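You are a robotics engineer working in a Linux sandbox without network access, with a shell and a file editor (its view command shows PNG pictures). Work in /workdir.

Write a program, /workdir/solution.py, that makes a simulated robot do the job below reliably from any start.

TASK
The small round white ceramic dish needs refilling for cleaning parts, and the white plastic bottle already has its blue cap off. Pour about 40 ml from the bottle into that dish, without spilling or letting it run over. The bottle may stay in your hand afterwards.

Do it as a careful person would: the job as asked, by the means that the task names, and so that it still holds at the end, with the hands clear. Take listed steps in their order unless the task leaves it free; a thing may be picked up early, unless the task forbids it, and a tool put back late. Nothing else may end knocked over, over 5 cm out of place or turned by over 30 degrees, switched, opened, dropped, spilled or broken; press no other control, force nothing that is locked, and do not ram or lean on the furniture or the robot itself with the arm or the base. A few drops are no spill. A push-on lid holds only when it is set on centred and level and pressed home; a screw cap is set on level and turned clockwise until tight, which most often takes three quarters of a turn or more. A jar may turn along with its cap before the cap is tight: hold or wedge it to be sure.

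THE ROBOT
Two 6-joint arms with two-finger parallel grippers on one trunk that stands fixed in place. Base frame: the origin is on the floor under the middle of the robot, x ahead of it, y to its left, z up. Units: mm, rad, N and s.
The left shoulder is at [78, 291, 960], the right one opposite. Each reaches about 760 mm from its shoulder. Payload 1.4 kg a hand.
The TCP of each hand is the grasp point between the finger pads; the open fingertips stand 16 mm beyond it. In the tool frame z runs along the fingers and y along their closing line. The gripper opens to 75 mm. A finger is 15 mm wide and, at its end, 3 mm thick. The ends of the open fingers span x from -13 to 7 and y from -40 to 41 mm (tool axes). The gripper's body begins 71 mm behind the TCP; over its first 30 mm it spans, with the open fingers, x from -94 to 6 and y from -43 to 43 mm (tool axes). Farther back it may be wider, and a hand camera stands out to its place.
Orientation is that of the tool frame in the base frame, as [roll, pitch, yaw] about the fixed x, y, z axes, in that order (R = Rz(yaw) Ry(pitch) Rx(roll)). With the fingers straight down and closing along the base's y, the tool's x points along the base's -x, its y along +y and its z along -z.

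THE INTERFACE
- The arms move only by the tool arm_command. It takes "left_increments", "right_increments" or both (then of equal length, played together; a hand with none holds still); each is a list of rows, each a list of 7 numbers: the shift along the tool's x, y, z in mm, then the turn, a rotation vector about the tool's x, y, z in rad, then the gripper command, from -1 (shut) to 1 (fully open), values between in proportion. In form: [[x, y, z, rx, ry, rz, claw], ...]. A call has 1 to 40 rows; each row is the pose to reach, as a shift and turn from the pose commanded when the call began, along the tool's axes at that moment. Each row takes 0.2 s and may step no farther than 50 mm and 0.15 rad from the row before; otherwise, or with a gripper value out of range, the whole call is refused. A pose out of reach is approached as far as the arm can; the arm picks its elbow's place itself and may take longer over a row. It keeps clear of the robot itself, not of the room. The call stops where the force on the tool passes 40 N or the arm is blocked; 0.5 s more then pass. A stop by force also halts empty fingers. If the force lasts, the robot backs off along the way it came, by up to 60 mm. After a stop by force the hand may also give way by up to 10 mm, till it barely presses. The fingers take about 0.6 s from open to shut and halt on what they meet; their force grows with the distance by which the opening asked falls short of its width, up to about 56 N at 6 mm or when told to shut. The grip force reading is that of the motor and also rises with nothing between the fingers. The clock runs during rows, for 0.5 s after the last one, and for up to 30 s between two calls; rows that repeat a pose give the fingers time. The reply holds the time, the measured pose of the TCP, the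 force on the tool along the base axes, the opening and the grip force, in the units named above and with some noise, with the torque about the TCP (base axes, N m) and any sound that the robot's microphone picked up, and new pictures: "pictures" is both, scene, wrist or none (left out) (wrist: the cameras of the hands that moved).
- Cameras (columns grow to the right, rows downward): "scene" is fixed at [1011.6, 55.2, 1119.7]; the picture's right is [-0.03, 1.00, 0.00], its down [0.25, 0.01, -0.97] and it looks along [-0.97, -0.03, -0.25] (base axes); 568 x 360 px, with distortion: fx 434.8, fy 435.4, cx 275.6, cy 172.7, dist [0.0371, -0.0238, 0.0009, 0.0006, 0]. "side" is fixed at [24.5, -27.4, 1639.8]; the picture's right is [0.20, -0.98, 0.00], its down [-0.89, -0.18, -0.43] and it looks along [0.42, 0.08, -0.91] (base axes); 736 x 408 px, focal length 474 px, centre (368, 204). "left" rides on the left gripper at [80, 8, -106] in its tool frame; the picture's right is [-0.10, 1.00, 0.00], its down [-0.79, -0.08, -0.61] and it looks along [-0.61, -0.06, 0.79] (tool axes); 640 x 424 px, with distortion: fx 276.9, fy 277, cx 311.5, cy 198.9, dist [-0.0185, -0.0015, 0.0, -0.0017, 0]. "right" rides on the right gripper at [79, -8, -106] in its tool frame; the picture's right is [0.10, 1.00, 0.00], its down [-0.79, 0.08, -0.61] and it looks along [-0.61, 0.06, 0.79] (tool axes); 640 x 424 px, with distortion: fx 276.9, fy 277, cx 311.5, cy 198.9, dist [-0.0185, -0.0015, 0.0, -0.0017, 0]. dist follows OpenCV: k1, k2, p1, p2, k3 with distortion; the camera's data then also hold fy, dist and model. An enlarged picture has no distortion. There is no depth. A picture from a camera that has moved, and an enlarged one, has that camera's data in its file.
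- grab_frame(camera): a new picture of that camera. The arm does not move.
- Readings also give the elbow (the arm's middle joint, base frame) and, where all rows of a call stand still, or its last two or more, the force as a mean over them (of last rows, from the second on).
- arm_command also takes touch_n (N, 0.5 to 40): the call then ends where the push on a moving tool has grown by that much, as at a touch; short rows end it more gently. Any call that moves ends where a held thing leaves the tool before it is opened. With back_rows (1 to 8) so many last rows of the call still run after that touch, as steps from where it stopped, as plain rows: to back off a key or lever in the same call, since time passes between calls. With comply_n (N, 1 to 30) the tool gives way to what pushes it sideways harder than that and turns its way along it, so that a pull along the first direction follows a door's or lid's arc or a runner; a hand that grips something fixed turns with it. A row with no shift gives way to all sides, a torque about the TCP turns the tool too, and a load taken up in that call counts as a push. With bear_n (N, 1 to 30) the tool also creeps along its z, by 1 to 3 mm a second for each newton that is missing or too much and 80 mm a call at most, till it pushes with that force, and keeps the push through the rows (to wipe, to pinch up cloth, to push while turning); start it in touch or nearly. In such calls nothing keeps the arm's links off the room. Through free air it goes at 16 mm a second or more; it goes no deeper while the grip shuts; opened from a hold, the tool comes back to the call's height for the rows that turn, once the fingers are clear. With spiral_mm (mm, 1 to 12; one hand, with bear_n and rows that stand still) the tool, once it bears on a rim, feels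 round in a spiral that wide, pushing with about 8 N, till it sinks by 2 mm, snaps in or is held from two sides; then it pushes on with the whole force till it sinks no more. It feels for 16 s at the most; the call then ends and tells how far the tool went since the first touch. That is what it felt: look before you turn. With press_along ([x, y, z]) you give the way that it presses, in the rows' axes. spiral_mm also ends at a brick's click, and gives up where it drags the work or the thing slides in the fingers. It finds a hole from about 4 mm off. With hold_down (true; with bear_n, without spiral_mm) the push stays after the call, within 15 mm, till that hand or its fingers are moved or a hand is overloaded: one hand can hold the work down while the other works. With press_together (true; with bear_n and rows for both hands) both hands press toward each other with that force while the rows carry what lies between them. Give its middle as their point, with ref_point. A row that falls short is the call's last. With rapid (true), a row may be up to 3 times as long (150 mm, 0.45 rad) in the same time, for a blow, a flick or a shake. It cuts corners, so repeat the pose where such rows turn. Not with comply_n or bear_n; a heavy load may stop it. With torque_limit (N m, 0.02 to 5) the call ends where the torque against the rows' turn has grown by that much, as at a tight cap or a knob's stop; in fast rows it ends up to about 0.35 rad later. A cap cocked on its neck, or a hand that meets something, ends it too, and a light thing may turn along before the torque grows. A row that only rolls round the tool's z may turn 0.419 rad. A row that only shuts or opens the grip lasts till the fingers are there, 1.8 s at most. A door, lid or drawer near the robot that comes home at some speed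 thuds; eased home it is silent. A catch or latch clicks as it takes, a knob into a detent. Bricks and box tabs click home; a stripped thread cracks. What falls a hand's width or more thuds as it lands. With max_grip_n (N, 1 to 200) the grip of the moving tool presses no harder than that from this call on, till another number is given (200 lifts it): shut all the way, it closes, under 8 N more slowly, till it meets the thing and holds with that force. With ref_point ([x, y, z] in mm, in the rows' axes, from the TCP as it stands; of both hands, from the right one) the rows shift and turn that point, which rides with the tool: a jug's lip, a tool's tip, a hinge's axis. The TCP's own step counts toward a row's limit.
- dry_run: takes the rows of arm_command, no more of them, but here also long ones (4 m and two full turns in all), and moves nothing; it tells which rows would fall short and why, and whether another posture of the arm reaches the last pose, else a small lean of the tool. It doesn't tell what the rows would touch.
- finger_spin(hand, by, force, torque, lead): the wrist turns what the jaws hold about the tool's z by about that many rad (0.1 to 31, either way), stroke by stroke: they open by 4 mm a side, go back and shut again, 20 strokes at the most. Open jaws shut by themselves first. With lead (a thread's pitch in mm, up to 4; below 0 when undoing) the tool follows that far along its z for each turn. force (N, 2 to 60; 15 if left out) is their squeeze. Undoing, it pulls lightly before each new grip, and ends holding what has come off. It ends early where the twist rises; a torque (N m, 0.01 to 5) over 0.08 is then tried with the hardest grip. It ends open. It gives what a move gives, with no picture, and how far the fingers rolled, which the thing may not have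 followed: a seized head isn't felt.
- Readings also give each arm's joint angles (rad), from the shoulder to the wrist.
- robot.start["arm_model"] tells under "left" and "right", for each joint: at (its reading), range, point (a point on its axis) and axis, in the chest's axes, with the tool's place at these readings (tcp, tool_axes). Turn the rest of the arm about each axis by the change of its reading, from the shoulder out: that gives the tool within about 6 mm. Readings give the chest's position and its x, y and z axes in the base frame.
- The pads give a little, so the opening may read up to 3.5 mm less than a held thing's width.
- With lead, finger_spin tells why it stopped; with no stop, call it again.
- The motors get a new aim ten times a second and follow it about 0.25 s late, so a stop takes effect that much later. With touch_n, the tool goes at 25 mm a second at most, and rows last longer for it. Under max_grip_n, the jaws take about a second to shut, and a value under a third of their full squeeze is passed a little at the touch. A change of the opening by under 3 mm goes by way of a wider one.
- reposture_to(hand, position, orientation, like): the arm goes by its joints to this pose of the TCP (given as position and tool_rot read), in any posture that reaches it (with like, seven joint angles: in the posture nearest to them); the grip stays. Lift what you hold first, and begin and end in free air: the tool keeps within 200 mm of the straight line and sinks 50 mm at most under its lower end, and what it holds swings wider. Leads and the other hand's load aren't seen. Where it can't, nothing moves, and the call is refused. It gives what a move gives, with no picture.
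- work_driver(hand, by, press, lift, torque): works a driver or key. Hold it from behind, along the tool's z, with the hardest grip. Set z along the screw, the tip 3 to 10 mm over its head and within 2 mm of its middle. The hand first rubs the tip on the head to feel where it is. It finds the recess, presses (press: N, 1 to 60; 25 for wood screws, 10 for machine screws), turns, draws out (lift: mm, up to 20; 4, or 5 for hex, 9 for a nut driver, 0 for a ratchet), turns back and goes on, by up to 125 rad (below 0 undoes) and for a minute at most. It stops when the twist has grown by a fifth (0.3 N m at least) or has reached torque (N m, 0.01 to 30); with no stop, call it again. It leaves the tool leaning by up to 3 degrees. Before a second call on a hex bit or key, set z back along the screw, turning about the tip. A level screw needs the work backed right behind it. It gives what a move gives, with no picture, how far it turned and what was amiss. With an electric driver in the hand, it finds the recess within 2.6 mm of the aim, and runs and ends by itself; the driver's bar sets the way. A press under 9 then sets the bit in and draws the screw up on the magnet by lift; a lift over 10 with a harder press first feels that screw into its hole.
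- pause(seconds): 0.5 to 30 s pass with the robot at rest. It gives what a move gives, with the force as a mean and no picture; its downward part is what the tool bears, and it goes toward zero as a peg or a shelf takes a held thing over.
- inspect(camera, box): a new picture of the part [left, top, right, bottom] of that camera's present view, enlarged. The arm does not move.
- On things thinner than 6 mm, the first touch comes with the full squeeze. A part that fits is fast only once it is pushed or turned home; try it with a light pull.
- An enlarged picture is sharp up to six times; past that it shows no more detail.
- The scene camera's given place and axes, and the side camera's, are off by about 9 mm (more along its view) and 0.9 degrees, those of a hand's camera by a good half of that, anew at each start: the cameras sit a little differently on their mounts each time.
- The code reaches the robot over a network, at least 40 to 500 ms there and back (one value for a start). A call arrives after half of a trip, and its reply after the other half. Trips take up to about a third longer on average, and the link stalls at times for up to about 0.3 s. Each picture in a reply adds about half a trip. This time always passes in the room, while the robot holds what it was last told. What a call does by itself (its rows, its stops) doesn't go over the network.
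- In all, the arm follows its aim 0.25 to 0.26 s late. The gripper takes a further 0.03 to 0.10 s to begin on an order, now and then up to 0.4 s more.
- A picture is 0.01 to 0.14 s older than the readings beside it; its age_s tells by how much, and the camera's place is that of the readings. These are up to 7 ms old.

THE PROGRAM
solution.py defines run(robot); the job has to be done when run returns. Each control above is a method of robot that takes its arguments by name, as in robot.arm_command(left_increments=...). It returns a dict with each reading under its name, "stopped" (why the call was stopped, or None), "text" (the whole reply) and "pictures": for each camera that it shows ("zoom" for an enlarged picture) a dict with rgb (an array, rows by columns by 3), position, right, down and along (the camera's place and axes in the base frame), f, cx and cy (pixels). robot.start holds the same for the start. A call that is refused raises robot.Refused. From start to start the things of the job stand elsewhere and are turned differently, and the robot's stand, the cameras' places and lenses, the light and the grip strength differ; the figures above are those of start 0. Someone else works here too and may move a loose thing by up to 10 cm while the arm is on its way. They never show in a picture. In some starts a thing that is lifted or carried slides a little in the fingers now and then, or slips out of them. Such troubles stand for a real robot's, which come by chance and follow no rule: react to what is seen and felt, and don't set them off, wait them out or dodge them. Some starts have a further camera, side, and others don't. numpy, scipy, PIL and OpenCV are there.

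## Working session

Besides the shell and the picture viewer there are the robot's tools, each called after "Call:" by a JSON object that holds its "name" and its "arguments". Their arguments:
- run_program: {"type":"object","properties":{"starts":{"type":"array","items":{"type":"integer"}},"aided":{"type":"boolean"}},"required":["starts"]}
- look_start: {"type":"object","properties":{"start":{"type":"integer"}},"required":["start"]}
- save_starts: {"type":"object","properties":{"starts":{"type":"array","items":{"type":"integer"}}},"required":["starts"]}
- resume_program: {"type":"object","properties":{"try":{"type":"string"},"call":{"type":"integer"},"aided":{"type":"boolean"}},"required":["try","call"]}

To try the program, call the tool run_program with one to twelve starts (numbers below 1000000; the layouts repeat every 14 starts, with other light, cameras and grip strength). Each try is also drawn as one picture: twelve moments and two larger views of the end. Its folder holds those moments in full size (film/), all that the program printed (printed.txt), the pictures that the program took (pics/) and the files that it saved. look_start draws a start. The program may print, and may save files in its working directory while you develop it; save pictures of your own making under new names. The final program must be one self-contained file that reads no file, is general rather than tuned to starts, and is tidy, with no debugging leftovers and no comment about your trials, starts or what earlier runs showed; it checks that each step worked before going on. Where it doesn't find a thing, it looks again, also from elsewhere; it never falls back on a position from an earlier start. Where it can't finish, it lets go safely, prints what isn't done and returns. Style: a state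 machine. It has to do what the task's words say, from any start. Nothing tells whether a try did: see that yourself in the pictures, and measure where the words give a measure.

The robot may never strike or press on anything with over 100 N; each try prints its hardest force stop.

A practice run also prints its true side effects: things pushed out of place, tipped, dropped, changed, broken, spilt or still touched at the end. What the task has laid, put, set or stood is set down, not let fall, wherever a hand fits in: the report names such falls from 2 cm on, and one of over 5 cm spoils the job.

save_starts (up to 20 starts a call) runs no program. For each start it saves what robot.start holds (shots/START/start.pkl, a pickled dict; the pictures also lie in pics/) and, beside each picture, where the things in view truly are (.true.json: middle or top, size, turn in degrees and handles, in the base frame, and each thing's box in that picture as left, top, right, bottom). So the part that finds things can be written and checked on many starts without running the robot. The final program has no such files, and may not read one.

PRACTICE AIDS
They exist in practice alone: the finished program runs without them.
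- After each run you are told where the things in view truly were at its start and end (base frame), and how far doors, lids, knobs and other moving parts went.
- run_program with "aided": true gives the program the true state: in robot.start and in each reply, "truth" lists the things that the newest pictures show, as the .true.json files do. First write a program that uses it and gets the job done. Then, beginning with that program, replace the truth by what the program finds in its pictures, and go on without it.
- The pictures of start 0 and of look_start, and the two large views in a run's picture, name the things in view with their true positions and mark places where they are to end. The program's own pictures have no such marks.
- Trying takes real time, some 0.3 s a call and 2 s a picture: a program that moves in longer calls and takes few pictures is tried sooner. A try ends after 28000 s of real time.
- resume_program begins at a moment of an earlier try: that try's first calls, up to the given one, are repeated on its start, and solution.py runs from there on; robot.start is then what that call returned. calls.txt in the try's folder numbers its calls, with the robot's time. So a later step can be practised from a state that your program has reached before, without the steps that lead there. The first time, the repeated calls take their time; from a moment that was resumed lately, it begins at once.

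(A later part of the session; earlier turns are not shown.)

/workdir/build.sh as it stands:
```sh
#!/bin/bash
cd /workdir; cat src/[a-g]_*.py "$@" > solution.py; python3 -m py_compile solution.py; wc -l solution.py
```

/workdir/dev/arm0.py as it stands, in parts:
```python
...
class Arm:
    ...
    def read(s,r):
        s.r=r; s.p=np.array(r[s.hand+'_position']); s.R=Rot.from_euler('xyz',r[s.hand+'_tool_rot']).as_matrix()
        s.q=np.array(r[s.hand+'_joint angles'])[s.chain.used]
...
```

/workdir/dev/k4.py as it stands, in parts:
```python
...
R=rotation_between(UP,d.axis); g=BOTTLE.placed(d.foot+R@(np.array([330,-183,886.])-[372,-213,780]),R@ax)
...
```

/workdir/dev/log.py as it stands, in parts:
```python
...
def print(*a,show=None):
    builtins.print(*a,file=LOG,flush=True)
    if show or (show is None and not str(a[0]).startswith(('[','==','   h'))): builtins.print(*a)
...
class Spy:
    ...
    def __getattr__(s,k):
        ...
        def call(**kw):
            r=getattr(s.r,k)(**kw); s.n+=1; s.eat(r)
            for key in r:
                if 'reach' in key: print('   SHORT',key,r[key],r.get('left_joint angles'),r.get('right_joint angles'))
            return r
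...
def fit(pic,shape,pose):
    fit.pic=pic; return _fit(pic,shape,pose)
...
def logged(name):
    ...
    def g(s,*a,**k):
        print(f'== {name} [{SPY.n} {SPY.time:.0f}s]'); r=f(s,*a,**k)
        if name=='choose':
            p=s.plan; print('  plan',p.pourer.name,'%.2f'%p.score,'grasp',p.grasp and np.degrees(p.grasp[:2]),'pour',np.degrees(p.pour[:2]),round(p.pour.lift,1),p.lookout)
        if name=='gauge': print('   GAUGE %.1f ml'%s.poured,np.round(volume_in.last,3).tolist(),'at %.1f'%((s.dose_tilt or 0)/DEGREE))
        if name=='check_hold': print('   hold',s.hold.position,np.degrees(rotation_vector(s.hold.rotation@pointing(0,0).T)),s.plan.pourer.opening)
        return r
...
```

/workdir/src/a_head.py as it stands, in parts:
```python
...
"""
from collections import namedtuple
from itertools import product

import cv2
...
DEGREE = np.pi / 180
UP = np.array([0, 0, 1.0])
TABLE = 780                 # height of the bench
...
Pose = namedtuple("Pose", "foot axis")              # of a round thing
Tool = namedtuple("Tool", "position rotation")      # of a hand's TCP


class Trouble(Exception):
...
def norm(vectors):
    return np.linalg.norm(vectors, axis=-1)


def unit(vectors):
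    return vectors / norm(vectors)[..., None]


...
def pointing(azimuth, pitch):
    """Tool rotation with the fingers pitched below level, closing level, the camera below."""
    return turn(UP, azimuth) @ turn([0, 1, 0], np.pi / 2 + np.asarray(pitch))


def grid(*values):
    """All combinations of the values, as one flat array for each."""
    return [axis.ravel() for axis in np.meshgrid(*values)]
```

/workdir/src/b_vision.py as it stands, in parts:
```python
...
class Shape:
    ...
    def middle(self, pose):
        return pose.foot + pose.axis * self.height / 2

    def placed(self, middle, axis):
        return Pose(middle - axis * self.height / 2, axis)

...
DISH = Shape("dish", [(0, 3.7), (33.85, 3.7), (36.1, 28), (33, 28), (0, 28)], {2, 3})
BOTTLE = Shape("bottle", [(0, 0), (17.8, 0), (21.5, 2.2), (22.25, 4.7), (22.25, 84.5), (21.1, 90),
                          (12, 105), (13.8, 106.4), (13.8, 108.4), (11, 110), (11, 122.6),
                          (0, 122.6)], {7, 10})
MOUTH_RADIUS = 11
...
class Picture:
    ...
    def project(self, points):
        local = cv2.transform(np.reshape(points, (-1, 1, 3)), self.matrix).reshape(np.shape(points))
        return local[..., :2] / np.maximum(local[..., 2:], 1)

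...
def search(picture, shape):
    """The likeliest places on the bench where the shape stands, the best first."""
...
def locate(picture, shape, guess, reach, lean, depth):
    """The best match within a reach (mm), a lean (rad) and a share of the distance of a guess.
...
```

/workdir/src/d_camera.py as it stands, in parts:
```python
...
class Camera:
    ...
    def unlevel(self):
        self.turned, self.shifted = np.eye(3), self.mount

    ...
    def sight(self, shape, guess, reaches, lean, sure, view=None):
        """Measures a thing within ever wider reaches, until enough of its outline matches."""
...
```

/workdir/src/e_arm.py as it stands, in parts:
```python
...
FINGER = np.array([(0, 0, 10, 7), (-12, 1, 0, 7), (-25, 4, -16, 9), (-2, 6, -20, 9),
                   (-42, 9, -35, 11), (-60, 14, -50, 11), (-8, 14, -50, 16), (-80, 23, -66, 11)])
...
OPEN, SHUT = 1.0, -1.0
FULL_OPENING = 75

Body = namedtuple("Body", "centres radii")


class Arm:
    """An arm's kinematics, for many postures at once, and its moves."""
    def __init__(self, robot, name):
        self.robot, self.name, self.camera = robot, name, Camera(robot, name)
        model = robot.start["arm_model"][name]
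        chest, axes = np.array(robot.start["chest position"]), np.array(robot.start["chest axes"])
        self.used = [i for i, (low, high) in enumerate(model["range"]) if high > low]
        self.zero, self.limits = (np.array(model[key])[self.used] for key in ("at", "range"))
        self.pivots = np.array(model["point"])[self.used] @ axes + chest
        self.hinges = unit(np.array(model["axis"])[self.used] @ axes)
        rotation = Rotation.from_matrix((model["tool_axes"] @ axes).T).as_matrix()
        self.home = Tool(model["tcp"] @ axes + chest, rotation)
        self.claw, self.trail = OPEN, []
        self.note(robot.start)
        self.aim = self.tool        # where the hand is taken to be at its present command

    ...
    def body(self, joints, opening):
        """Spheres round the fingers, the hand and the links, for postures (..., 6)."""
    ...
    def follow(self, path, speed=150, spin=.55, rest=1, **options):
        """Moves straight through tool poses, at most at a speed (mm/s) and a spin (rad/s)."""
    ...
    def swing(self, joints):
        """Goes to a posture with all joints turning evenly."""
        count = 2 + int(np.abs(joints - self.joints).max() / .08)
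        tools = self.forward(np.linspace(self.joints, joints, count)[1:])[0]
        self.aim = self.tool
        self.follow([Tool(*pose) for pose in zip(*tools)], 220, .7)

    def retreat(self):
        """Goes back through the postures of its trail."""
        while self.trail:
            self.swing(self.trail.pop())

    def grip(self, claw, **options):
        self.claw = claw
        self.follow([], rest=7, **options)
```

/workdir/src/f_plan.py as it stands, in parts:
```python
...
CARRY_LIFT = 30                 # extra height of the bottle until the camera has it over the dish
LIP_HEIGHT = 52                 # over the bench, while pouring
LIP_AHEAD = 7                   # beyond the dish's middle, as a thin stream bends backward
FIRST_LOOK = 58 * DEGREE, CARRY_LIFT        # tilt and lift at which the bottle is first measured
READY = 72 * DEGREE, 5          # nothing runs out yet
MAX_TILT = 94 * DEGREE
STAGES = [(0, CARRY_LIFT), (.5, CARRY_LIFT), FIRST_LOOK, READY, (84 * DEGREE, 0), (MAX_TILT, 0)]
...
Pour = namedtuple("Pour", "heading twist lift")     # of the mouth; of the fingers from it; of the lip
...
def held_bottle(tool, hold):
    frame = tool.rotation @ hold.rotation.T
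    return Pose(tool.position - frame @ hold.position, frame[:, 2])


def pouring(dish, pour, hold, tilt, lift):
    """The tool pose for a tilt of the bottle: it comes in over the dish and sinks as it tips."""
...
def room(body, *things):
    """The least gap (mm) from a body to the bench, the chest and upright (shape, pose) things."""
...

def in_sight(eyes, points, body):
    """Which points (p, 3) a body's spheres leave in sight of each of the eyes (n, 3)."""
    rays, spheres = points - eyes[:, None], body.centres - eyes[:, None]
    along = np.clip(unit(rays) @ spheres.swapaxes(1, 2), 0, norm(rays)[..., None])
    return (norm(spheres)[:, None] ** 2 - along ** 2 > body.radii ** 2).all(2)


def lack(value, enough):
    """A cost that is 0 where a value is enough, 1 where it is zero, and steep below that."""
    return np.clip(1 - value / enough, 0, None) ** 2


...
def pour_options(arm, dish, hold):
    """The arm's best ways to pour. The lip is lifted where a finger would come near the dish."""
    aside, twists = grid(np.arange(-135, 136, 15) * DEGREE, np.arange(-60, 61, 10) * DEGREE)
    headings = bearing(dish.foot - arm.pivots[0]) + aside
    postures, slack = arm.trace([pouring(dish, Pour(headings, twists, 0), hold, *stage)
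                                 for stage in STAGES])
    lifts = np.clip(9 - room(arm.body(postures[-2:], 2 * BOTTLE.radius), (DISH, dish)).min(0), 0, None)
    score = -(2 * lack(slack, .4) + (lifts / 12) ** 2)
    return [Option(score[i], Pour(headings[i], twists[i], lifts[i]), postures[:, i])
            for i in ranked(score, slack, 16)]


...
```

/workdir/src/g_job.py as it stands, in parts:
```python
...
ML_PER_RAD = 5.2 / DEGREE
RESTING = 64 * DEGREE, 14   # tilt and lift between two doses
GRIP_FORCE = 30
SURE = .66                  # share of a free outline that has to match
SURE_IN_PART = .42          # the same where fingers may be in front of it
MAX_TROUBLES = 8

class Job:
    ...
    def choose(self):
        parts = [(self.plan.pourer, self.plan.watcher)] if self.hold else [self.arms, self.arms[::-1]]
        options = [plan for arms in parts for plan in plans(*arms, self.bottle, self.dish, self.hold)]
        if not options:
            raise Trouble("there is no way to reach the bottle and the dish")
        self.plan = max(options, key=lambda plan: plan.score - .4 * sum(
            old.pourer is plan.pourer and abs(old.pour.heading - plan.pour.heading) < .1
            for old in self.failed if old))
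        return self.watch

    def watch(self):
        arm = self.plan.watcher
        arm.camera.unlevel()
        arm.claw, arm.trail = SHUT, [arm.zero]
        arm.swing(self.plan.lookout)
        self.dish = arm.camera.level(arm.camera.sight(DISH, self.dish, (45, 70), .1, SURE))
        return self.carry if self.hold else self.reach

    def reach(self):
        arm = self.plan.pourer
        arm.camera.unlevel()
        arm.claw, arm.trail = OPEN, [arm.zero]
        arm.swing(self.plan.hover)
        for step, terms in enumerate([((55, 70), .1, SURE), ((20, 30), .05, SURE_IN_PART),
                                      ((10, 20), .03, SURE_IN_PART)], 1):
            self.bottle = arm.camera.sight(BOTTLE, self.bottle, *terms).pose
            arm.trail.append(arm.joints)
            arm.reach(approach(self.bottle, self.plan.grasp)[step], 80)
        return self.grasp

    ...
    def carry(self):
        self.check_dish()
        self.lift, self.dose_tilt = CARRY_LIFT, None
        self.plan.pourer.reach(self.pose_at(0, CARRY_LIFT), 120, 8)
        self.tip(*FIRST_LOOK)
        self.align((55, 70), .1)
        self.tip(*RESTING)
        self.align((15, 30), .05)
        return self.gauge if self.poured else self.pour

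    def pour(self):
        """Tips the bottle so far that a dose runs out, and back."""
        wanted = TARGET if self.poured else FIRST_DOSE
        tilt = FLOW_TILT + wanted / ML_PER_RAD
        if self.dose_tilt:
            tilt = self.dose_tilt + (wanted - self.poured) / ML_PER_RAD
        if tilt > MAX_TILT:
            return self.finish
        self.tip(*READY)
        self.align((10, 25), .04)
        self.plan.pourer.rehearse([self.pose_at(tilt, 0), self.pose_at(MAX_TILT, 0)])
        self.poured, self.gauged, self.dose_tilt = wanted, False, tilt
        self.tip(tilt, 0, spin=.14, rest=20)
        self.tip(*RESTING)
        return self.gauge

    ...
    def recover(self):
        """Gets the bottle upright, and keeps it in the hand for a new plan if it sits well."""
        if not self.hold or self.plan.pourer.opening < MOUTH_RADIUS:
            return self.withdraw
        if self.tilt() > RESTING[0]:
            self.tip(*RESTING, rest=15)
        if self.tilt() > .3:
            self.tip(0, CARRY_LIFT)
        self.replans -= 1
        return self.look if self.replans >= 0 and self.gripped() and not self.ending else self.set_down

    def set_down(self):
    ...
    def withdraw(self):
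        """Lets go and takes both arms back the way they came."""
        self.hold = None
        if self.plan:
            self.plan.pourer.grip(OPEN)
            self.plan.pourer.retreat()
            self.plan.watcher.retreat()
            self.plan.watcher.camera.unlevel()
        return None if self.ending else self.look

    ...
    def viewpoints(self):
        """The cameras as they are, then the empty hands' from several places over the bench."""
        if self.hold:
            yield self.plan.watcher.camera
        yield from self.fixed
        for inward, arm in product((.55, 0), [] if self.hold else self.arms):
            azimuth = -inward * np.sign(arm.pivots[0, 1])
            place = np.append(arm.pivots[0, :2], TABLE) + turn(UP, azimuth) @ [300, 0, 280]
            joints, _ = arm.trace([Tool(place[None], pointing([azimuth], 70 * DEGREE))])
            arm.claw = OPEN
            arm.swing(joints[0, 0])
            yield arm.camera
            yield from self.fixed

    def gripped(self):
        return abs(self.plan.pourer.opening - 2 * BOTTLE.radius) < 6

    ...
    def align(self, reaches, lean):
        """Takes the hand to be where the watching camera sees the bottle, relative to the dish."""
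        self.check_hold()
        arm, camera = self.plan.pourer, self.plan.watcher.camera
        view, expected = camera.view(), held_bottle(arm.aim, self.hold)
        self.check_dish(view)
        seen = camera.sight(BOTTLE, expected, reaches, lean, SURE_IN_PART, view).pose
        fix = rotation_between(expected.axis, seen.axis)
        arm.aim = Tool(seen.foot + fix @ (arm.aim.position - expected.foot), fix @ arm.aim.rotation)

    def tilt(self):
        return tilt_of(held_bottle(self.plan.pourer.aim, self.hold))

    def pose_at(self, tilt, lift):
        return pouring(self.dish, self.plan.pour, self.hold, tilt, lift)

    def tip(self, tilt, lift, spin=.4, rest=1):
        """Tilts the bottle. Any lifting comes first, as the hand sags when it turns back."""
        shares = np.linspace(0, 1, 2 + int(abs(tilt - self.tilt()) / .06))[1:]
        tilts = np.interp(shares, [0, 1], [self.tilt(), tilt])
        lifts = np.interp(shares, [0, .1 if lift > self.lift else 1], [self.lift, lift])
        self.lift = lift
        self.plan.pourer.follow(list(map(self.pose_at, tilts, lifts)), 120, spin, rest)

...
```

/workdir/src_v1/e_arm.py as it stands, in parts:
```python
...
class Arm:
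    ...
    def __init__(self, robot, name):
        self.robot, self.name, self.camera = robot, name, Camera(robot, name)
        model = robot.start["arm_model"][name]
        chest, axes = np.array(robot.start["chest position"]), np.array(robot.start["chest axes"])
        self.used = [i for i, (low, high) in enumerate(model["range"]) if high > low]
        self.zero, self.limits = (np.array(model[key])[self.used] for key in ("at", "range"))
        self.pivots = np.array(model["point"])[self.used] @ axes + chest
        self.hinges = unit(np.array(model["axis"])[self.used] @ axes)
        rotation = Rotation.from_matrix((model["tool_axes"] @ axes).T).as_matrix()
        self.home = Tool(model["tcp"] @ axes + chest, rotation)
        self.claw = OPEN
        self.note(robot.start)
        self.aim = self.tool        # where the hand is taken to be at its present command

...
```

View /tmp/m2.png

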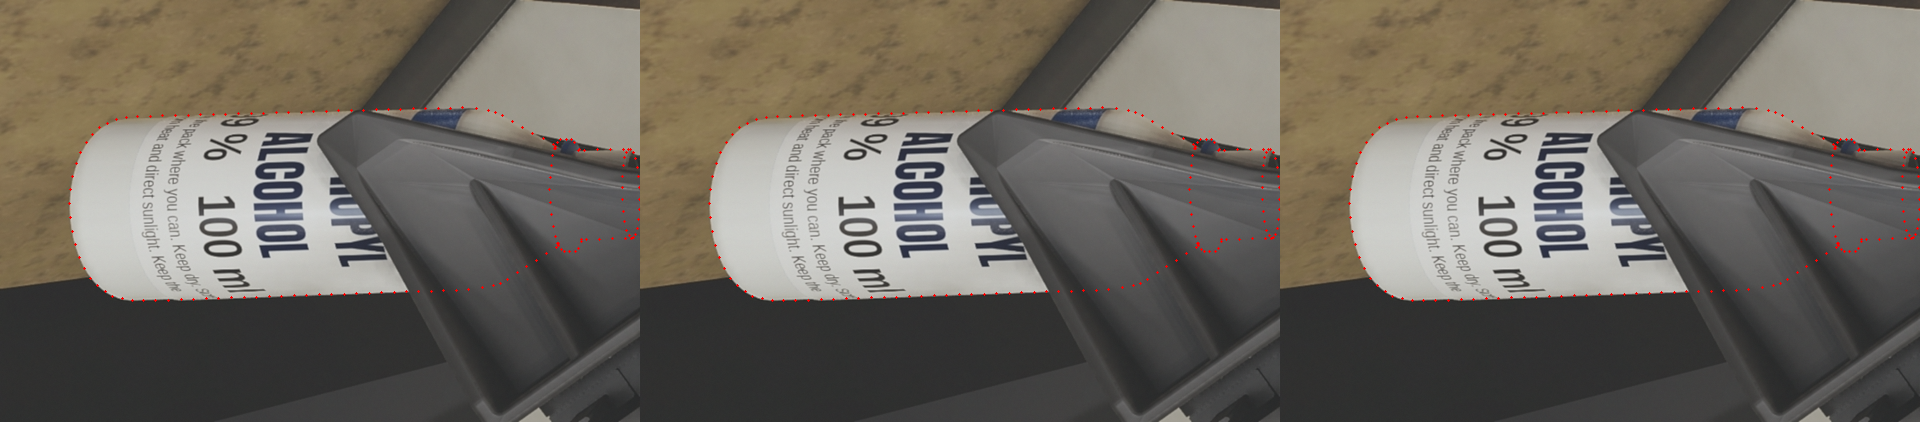

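```bash
cd /workdir; python3 - <<'E'
def sub(f,a,b):
    s=open(f).read(); assert s.count(a)==1,(f,a,s.count(a)); open(f,'w').write(s.replace(a,b))
sub('src/a_head.py',"from collections import namedtuple\n","from collections import namedtuple\nfrom contextlib import suppress\n")
sub('src/a_head.py','''Tool = namedtuple("Tool", "position rotation")      # of a hand's TCP
''','''Tool = namedtuple("Tool", "position rotation")      # of a hand's TCP
Body = namedtuple("Body", "centres radii")          # spheres that stand for a part of the robot
''')
sub('src/a_head.py','''def grid(*values):''','''def in_sight(eyes, points, body):
    """Which points (p, 3) a body's spheres leave in sight of each of the eyes (n, 3)."""
    rays, spheres = points - eyes[:, None], body.centres - eyes[:, None]
    along = np.clip(unit(rays) @ spheres.swapaxes(1, 2), 0, norm(rays)[..., None])
    return (norm(spheres)[:, None] ** 2 - along ** 2 > body.radii ** 2).all(2)


def grid(*values):''')
s=open('src/f_plan.py').read(); a=s.index('def in_sight'); b=s.index('def lack'); open('src/f_plan.py','w').write(s[:a]+s[b:])
sub('src/e_arm.py','''
Body = namedtuple("Body", "centres radii")

''','''

class HeldBottle(Shape):
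    """The bottle in a hand, without the edges that the fingers hide."""

    def __init__(self, tool, pose):
        super().__init__(BOTTLE.name, BOTTLE.profile, BOTTLE.creases)
        finger = ((FINGER + FINGER[:, None]) / 2).reshape(-1, 4) + [0, BOTTLE.radius + 3, 0, 0]
        spheres = np.vstack([finger, finger * [1, -1, 1, 1]])
        self.offsets = tool.position + spheres[:, :3] @ tool.rotation.T - self.middle(pose)
        self.radii = spheres[:, 3]

    def outline(self, pose, eye, step):
        points, tangents = super().outline(pose, eye, step)
        seen = in_sight(eye[None], points, Body(self.middle(pose) + self.offsets, self.radii))[0]
        return points[seen], tangents[seen]

''')
s=open('src/e_arm.py').read(); a=s.index('    def retreat'); b=s.index('    def grip(')
s=s[:a]+'''    def go_home(self):
        """Draws the hand up, off anything between its fingers, and back as far as it gets."""
        position, rotation = self.aim = self.tool
        if position[2] < CLEAR_HEIGHT:
            above = np.append((position - 30 * rotation[:, 2])[:2], CLEAR_HEIGHT + 15)
            with suppress(Trouble):
                self.follow([Tool(above, rotation)], 100)
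        with suppress(Trouble):
            self.swing(self.zero)
        self.camera.unlevel()

'''+s[b:]
s=s.replace("self.claw, self.trail = OPEN, []","self.claw = OPEN").replace("FULL_OPENING = 75\n","FULL_OPENING = 75\nCLEAR_HEIGHT = TABLE + 150                          # of the TCP, over the standing bottle\n")
open('src/e_arm.py','w').write(s)

sub('src/f_plan.py','''FIRST_LOOK = 58 * DEGREE, CARRY_LIFT        # tilt and lift at which the bottle is first measured
READY = 72 * DEGREE, 5          # nothing runs out yet
''','''RESTING = 58 * DEGREE, CARRY_LIFT           # tilt and lift before and after each dose
NEARER = 65 * DEGREE, 14
READY = 72 * DEGREE, 5          # nothing runs out yet
''')
s=open('src/f_plan.py').read().replace('FIRST_LOOK','RESTING'); open('src/f_plan.py','w').write(s)
sub('src/f_plan.py',"lifts = np.clip(9 - room(arm.body(postures[-2:], 2 * BOTTLE.radius), (DISH, dish)).min(0), 0, None)\n    score = -(2 * lack(slack, .4) + (lifts / 12) ** 2)","gaps = room(arm.body(postures[-2:], 2 * BOTTLE.radius), (DISH, dish)).min(0)\n    lifts = np.clip(FINGER_GAP - gaps, 0, None)\n    score = -(2 * lack(slack, .4) + (lifts / 15) ** 2)")
sub('src/f_plan.py',"LIP_AHEAD = 7 ","FINGER_GAP = 12                 # over the dish's rim\nLIP_AHEAD = 7 ")

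g='src/g_job.py'
sub(g,"RESTING = 64 * DEGREE, 14   # tilt and lift between two doses\n","")
sub(g,"""        self.plan = max(options, key=lambda plan: plan.score - .4 * sum(
            old.pourer is plan.pourer and abs(old.pour.heading - plan.pour.heading) < .1
            for old in self.failed if old))
""","""        self.plan = max(options, key=lambda plan: plan.score - sum(
            .15 + .25 * (abs(old.pour.heading - plan.pour.heading) < .1)
            for old in self.failed if old and old.pourer is plan.pourer))
""")
sub(g,"arm.claw, arm.trail = SHUT, [arm.zero]","arm.claw = SHUT")
sub(g,"        arm.camera.unlevel()\n        arm.claw, arm.trail = OPEN, [arm.zero]","        arm.claw = OPEN")
sub(g,"            arm.trail.append(arm.joints)\n","")
sub(g,"""        self.plan.pourer.reach(self.pose_at(0, CARRY_LIFT), 120, 8)
        self.tip(*FIRST_LOOK)
        self.align((55, 70), .1)
        self.tip(*RESTING)
        self.align((15, 30), .05)
""","""        self.plan.pourer.reach(self.pose_at(0, CARRY_LIFT), 120, 8)
        self.tip(*RESTING)
        self.align((30, 60), .1)
""")
sub(g,"""        self.tip(*READY)
        self.align((10, 25), .04)
""","""        for stage in (NEARER, READY):
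            self.tip(*stage)
            self.align((10, 30), .05)
""")
sub(g,"""        seen = camera.sight(BOTTLE, expected, reaches, lean, SURE_IN_PART, view).pose
""","""        seen = camera.sight(HeldBottle(arm.aim, expected), expected, reaches, lean, SURE_HELD, view).pose
""")
sub(g,"MAX_TROUBLES = 8","SURE_HELD = .55\nMAX_TROUBLES = 8")
sub(g,"""        if not self.hold or self.plan.pourer.opening < MOUTH_RADIUS:
            return self.withdraw
        if self.tilt() > RESTING[0]:
            self.tip(*RESTING, rest=15)
        if self.tilt() > .3:
            self.tip(0, CARRY_LIFT)
        self.replans -= 1
        return self.look if self.replans >= 0 and self.gripped() and not self.ending else self.set_down
""","""        if self.hold and self.tilt() > NEARER[0]:
            self.tip(*RESTING, rest=15)
        if self.hold and self.tilt() > .4:
            self.tip(0, CARRY_LIFT)
        if not self.hold or not self.gripped():
            return self.withdraw
        self.replans -= 1
        if self.ending or self.replans < 0 or self.hold.position[2] > HIGHEST_GRIP:
            return self.set_down
        return self.look
""")
sub(g,"GRIP_FORCE = 30\n","GRIP_FORCE = 30\nHIGHEST_GRIP = 82           # the bottle's shoulder begins above\n")
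sub(g,"""            self.plan.pourer.retreat()
            self.plan.watcher.retreat()
            self.plan.watcher.camera.unlevel()
""","""            self.plan.pourer.go_home()
            self.plan.watcher.go_home()
""")
sub('dev/log.py',"if 'reach' in key:","if 'out of reach' in key or 'fall short' in key:")
E
cat >> dev/k4.py <<'E'
hold=Tool(np.array([6,0,71.]),pointing(0,34*DEGREE)); T=pouring(Pose(np.zeros(3),UP),Pour(np.array(hd),np.array(20*DEGREE),0),hold,1.,0); b=held_bottle(T,hold)
T=Tool(g.foot+R@(T.position-b.foot),R@T.rotation); H=HeldBottle(T,g)
rng=np.random.default_rng(1)
for k in range(6):
    g2=BOTTLE.placed(BOTTLE.middle(g)+rng.normal(0,10,3),unit(g.axis+rng.normal(0,.04,3)))
    for S in (BOTTLE,H):
        p=locate(v,S,g2,30,.1,.01+.7*30/400); p=locate(z,S,p,5,.06,.12); p,q=fit(z,S,p); print(BOTTLE.middle(p)-BOTTLE.middle(g),'%.2f'%q,end='   ')
    print()
im=z.rgb.astype(np.uint8)[...,::-1].copy()
for u in z.project(H.outline(p,z.eye,3)[0]): cv2.circle(im,tuple(int(x) for x in u),1,(0,0,255),-1)
cv2.imwrite('/tmp/m2.png',im)
E
python3 dev/k4.py | tail -6
```

```text
[-0.34  0.11  0.83] 0.55   [-0.98 -0.    0.4 ] 0.93   
[-0.34  0.12  0.83] 0.55   [-0.98  0.    0.4 ] 0.94   
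[-25.31 -17.47 -11.82] 0.31   [-0.98 -0.    0.4 ] 0.94   
[-0.34  0.12  0.83] 0.55   [-0.98 -0.    0.4 ] 0.93   
[-0.34  0.12  0.83] 0.55   [-0.98 -0.    0.4 ] 0.94   
[-0.39  0.18  0.8 ] 0.56   [-0.98 -0.    0.4 ] 0.93   
```

View /tmp/m2.png

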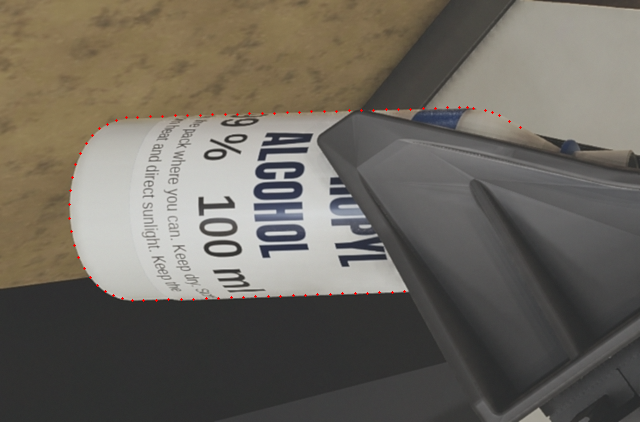

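```bash
cd /workdir; python3 - <<'E'
def sub(f,a,b):
    s=open(f).read(); assert s.count(a)==1,(f,a,s.count(a)); open(f,'w').write(s.replace(a,b))
g='src/g_job.py'
sub(g,"""        self.plan.pourer.reach(self.pose_at(0, CARRY_LIFT), 120, 8)
""","""        misread = self.bottle.foot[2] - TABLE       # as found where the bottle stood on the bench
        self.plan.pourer.reach(self.pose_at(0, CARRY_LIFT + misread), 120, 8)
        self.plan.pourer.aim = self.pose_at(0, CARRY_LIFT)
""")
sub('dev/log.py',"print('  plan',","print('[ plan',")
sub('dev/log.py',"print('   GAUGE %.1f ml'%s.poured,","print('[  GAUGE %.1f ml'%s.poured,")
E
cat > dev/summ.py <<'E'
import sys,re,glob
for d in sorted(glob.glob(f'/workdir/runs/{sys.argv[1]}_start*'),key=lambda d:int(d.split('start')[1])):
    L=open(d+'/log.txt').read().splitlines(); pl=[l for l in L if l.startswith('[ plan')]
    p=pl[-1].split()[2] if pl else ''; w={'left':'right','right':'left','':''}[p]
    q=lambda c,n:[float(m[1]) for l in L if (m:=re.search(f'{c} {n} q=([\\d.]+)',l))]
    f=lambda v:'%.2f-%.2f'%(min(v),max(v)) if v else '-'
    print(d.split('/')[-1],re.sub(r'\s+',' ',pl[-1][7:].split('] ')[0]+'] '+pl[-1].split('] ')[1]+']') if pl else '','| own',f(q(p,'bottle')),'watch',f(q(w,'bottle')),'dish',f(q(w,'dish')),'|',' '.join(re.sub(r'.*GAUGE ([\d.]+) ml \[([\d.]+).* at ',r'\1(\2)@',l) for l in L if 'GAUGE' in l))
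E
./build.sh dev/log.py
```

```text
1073 solution.py
```

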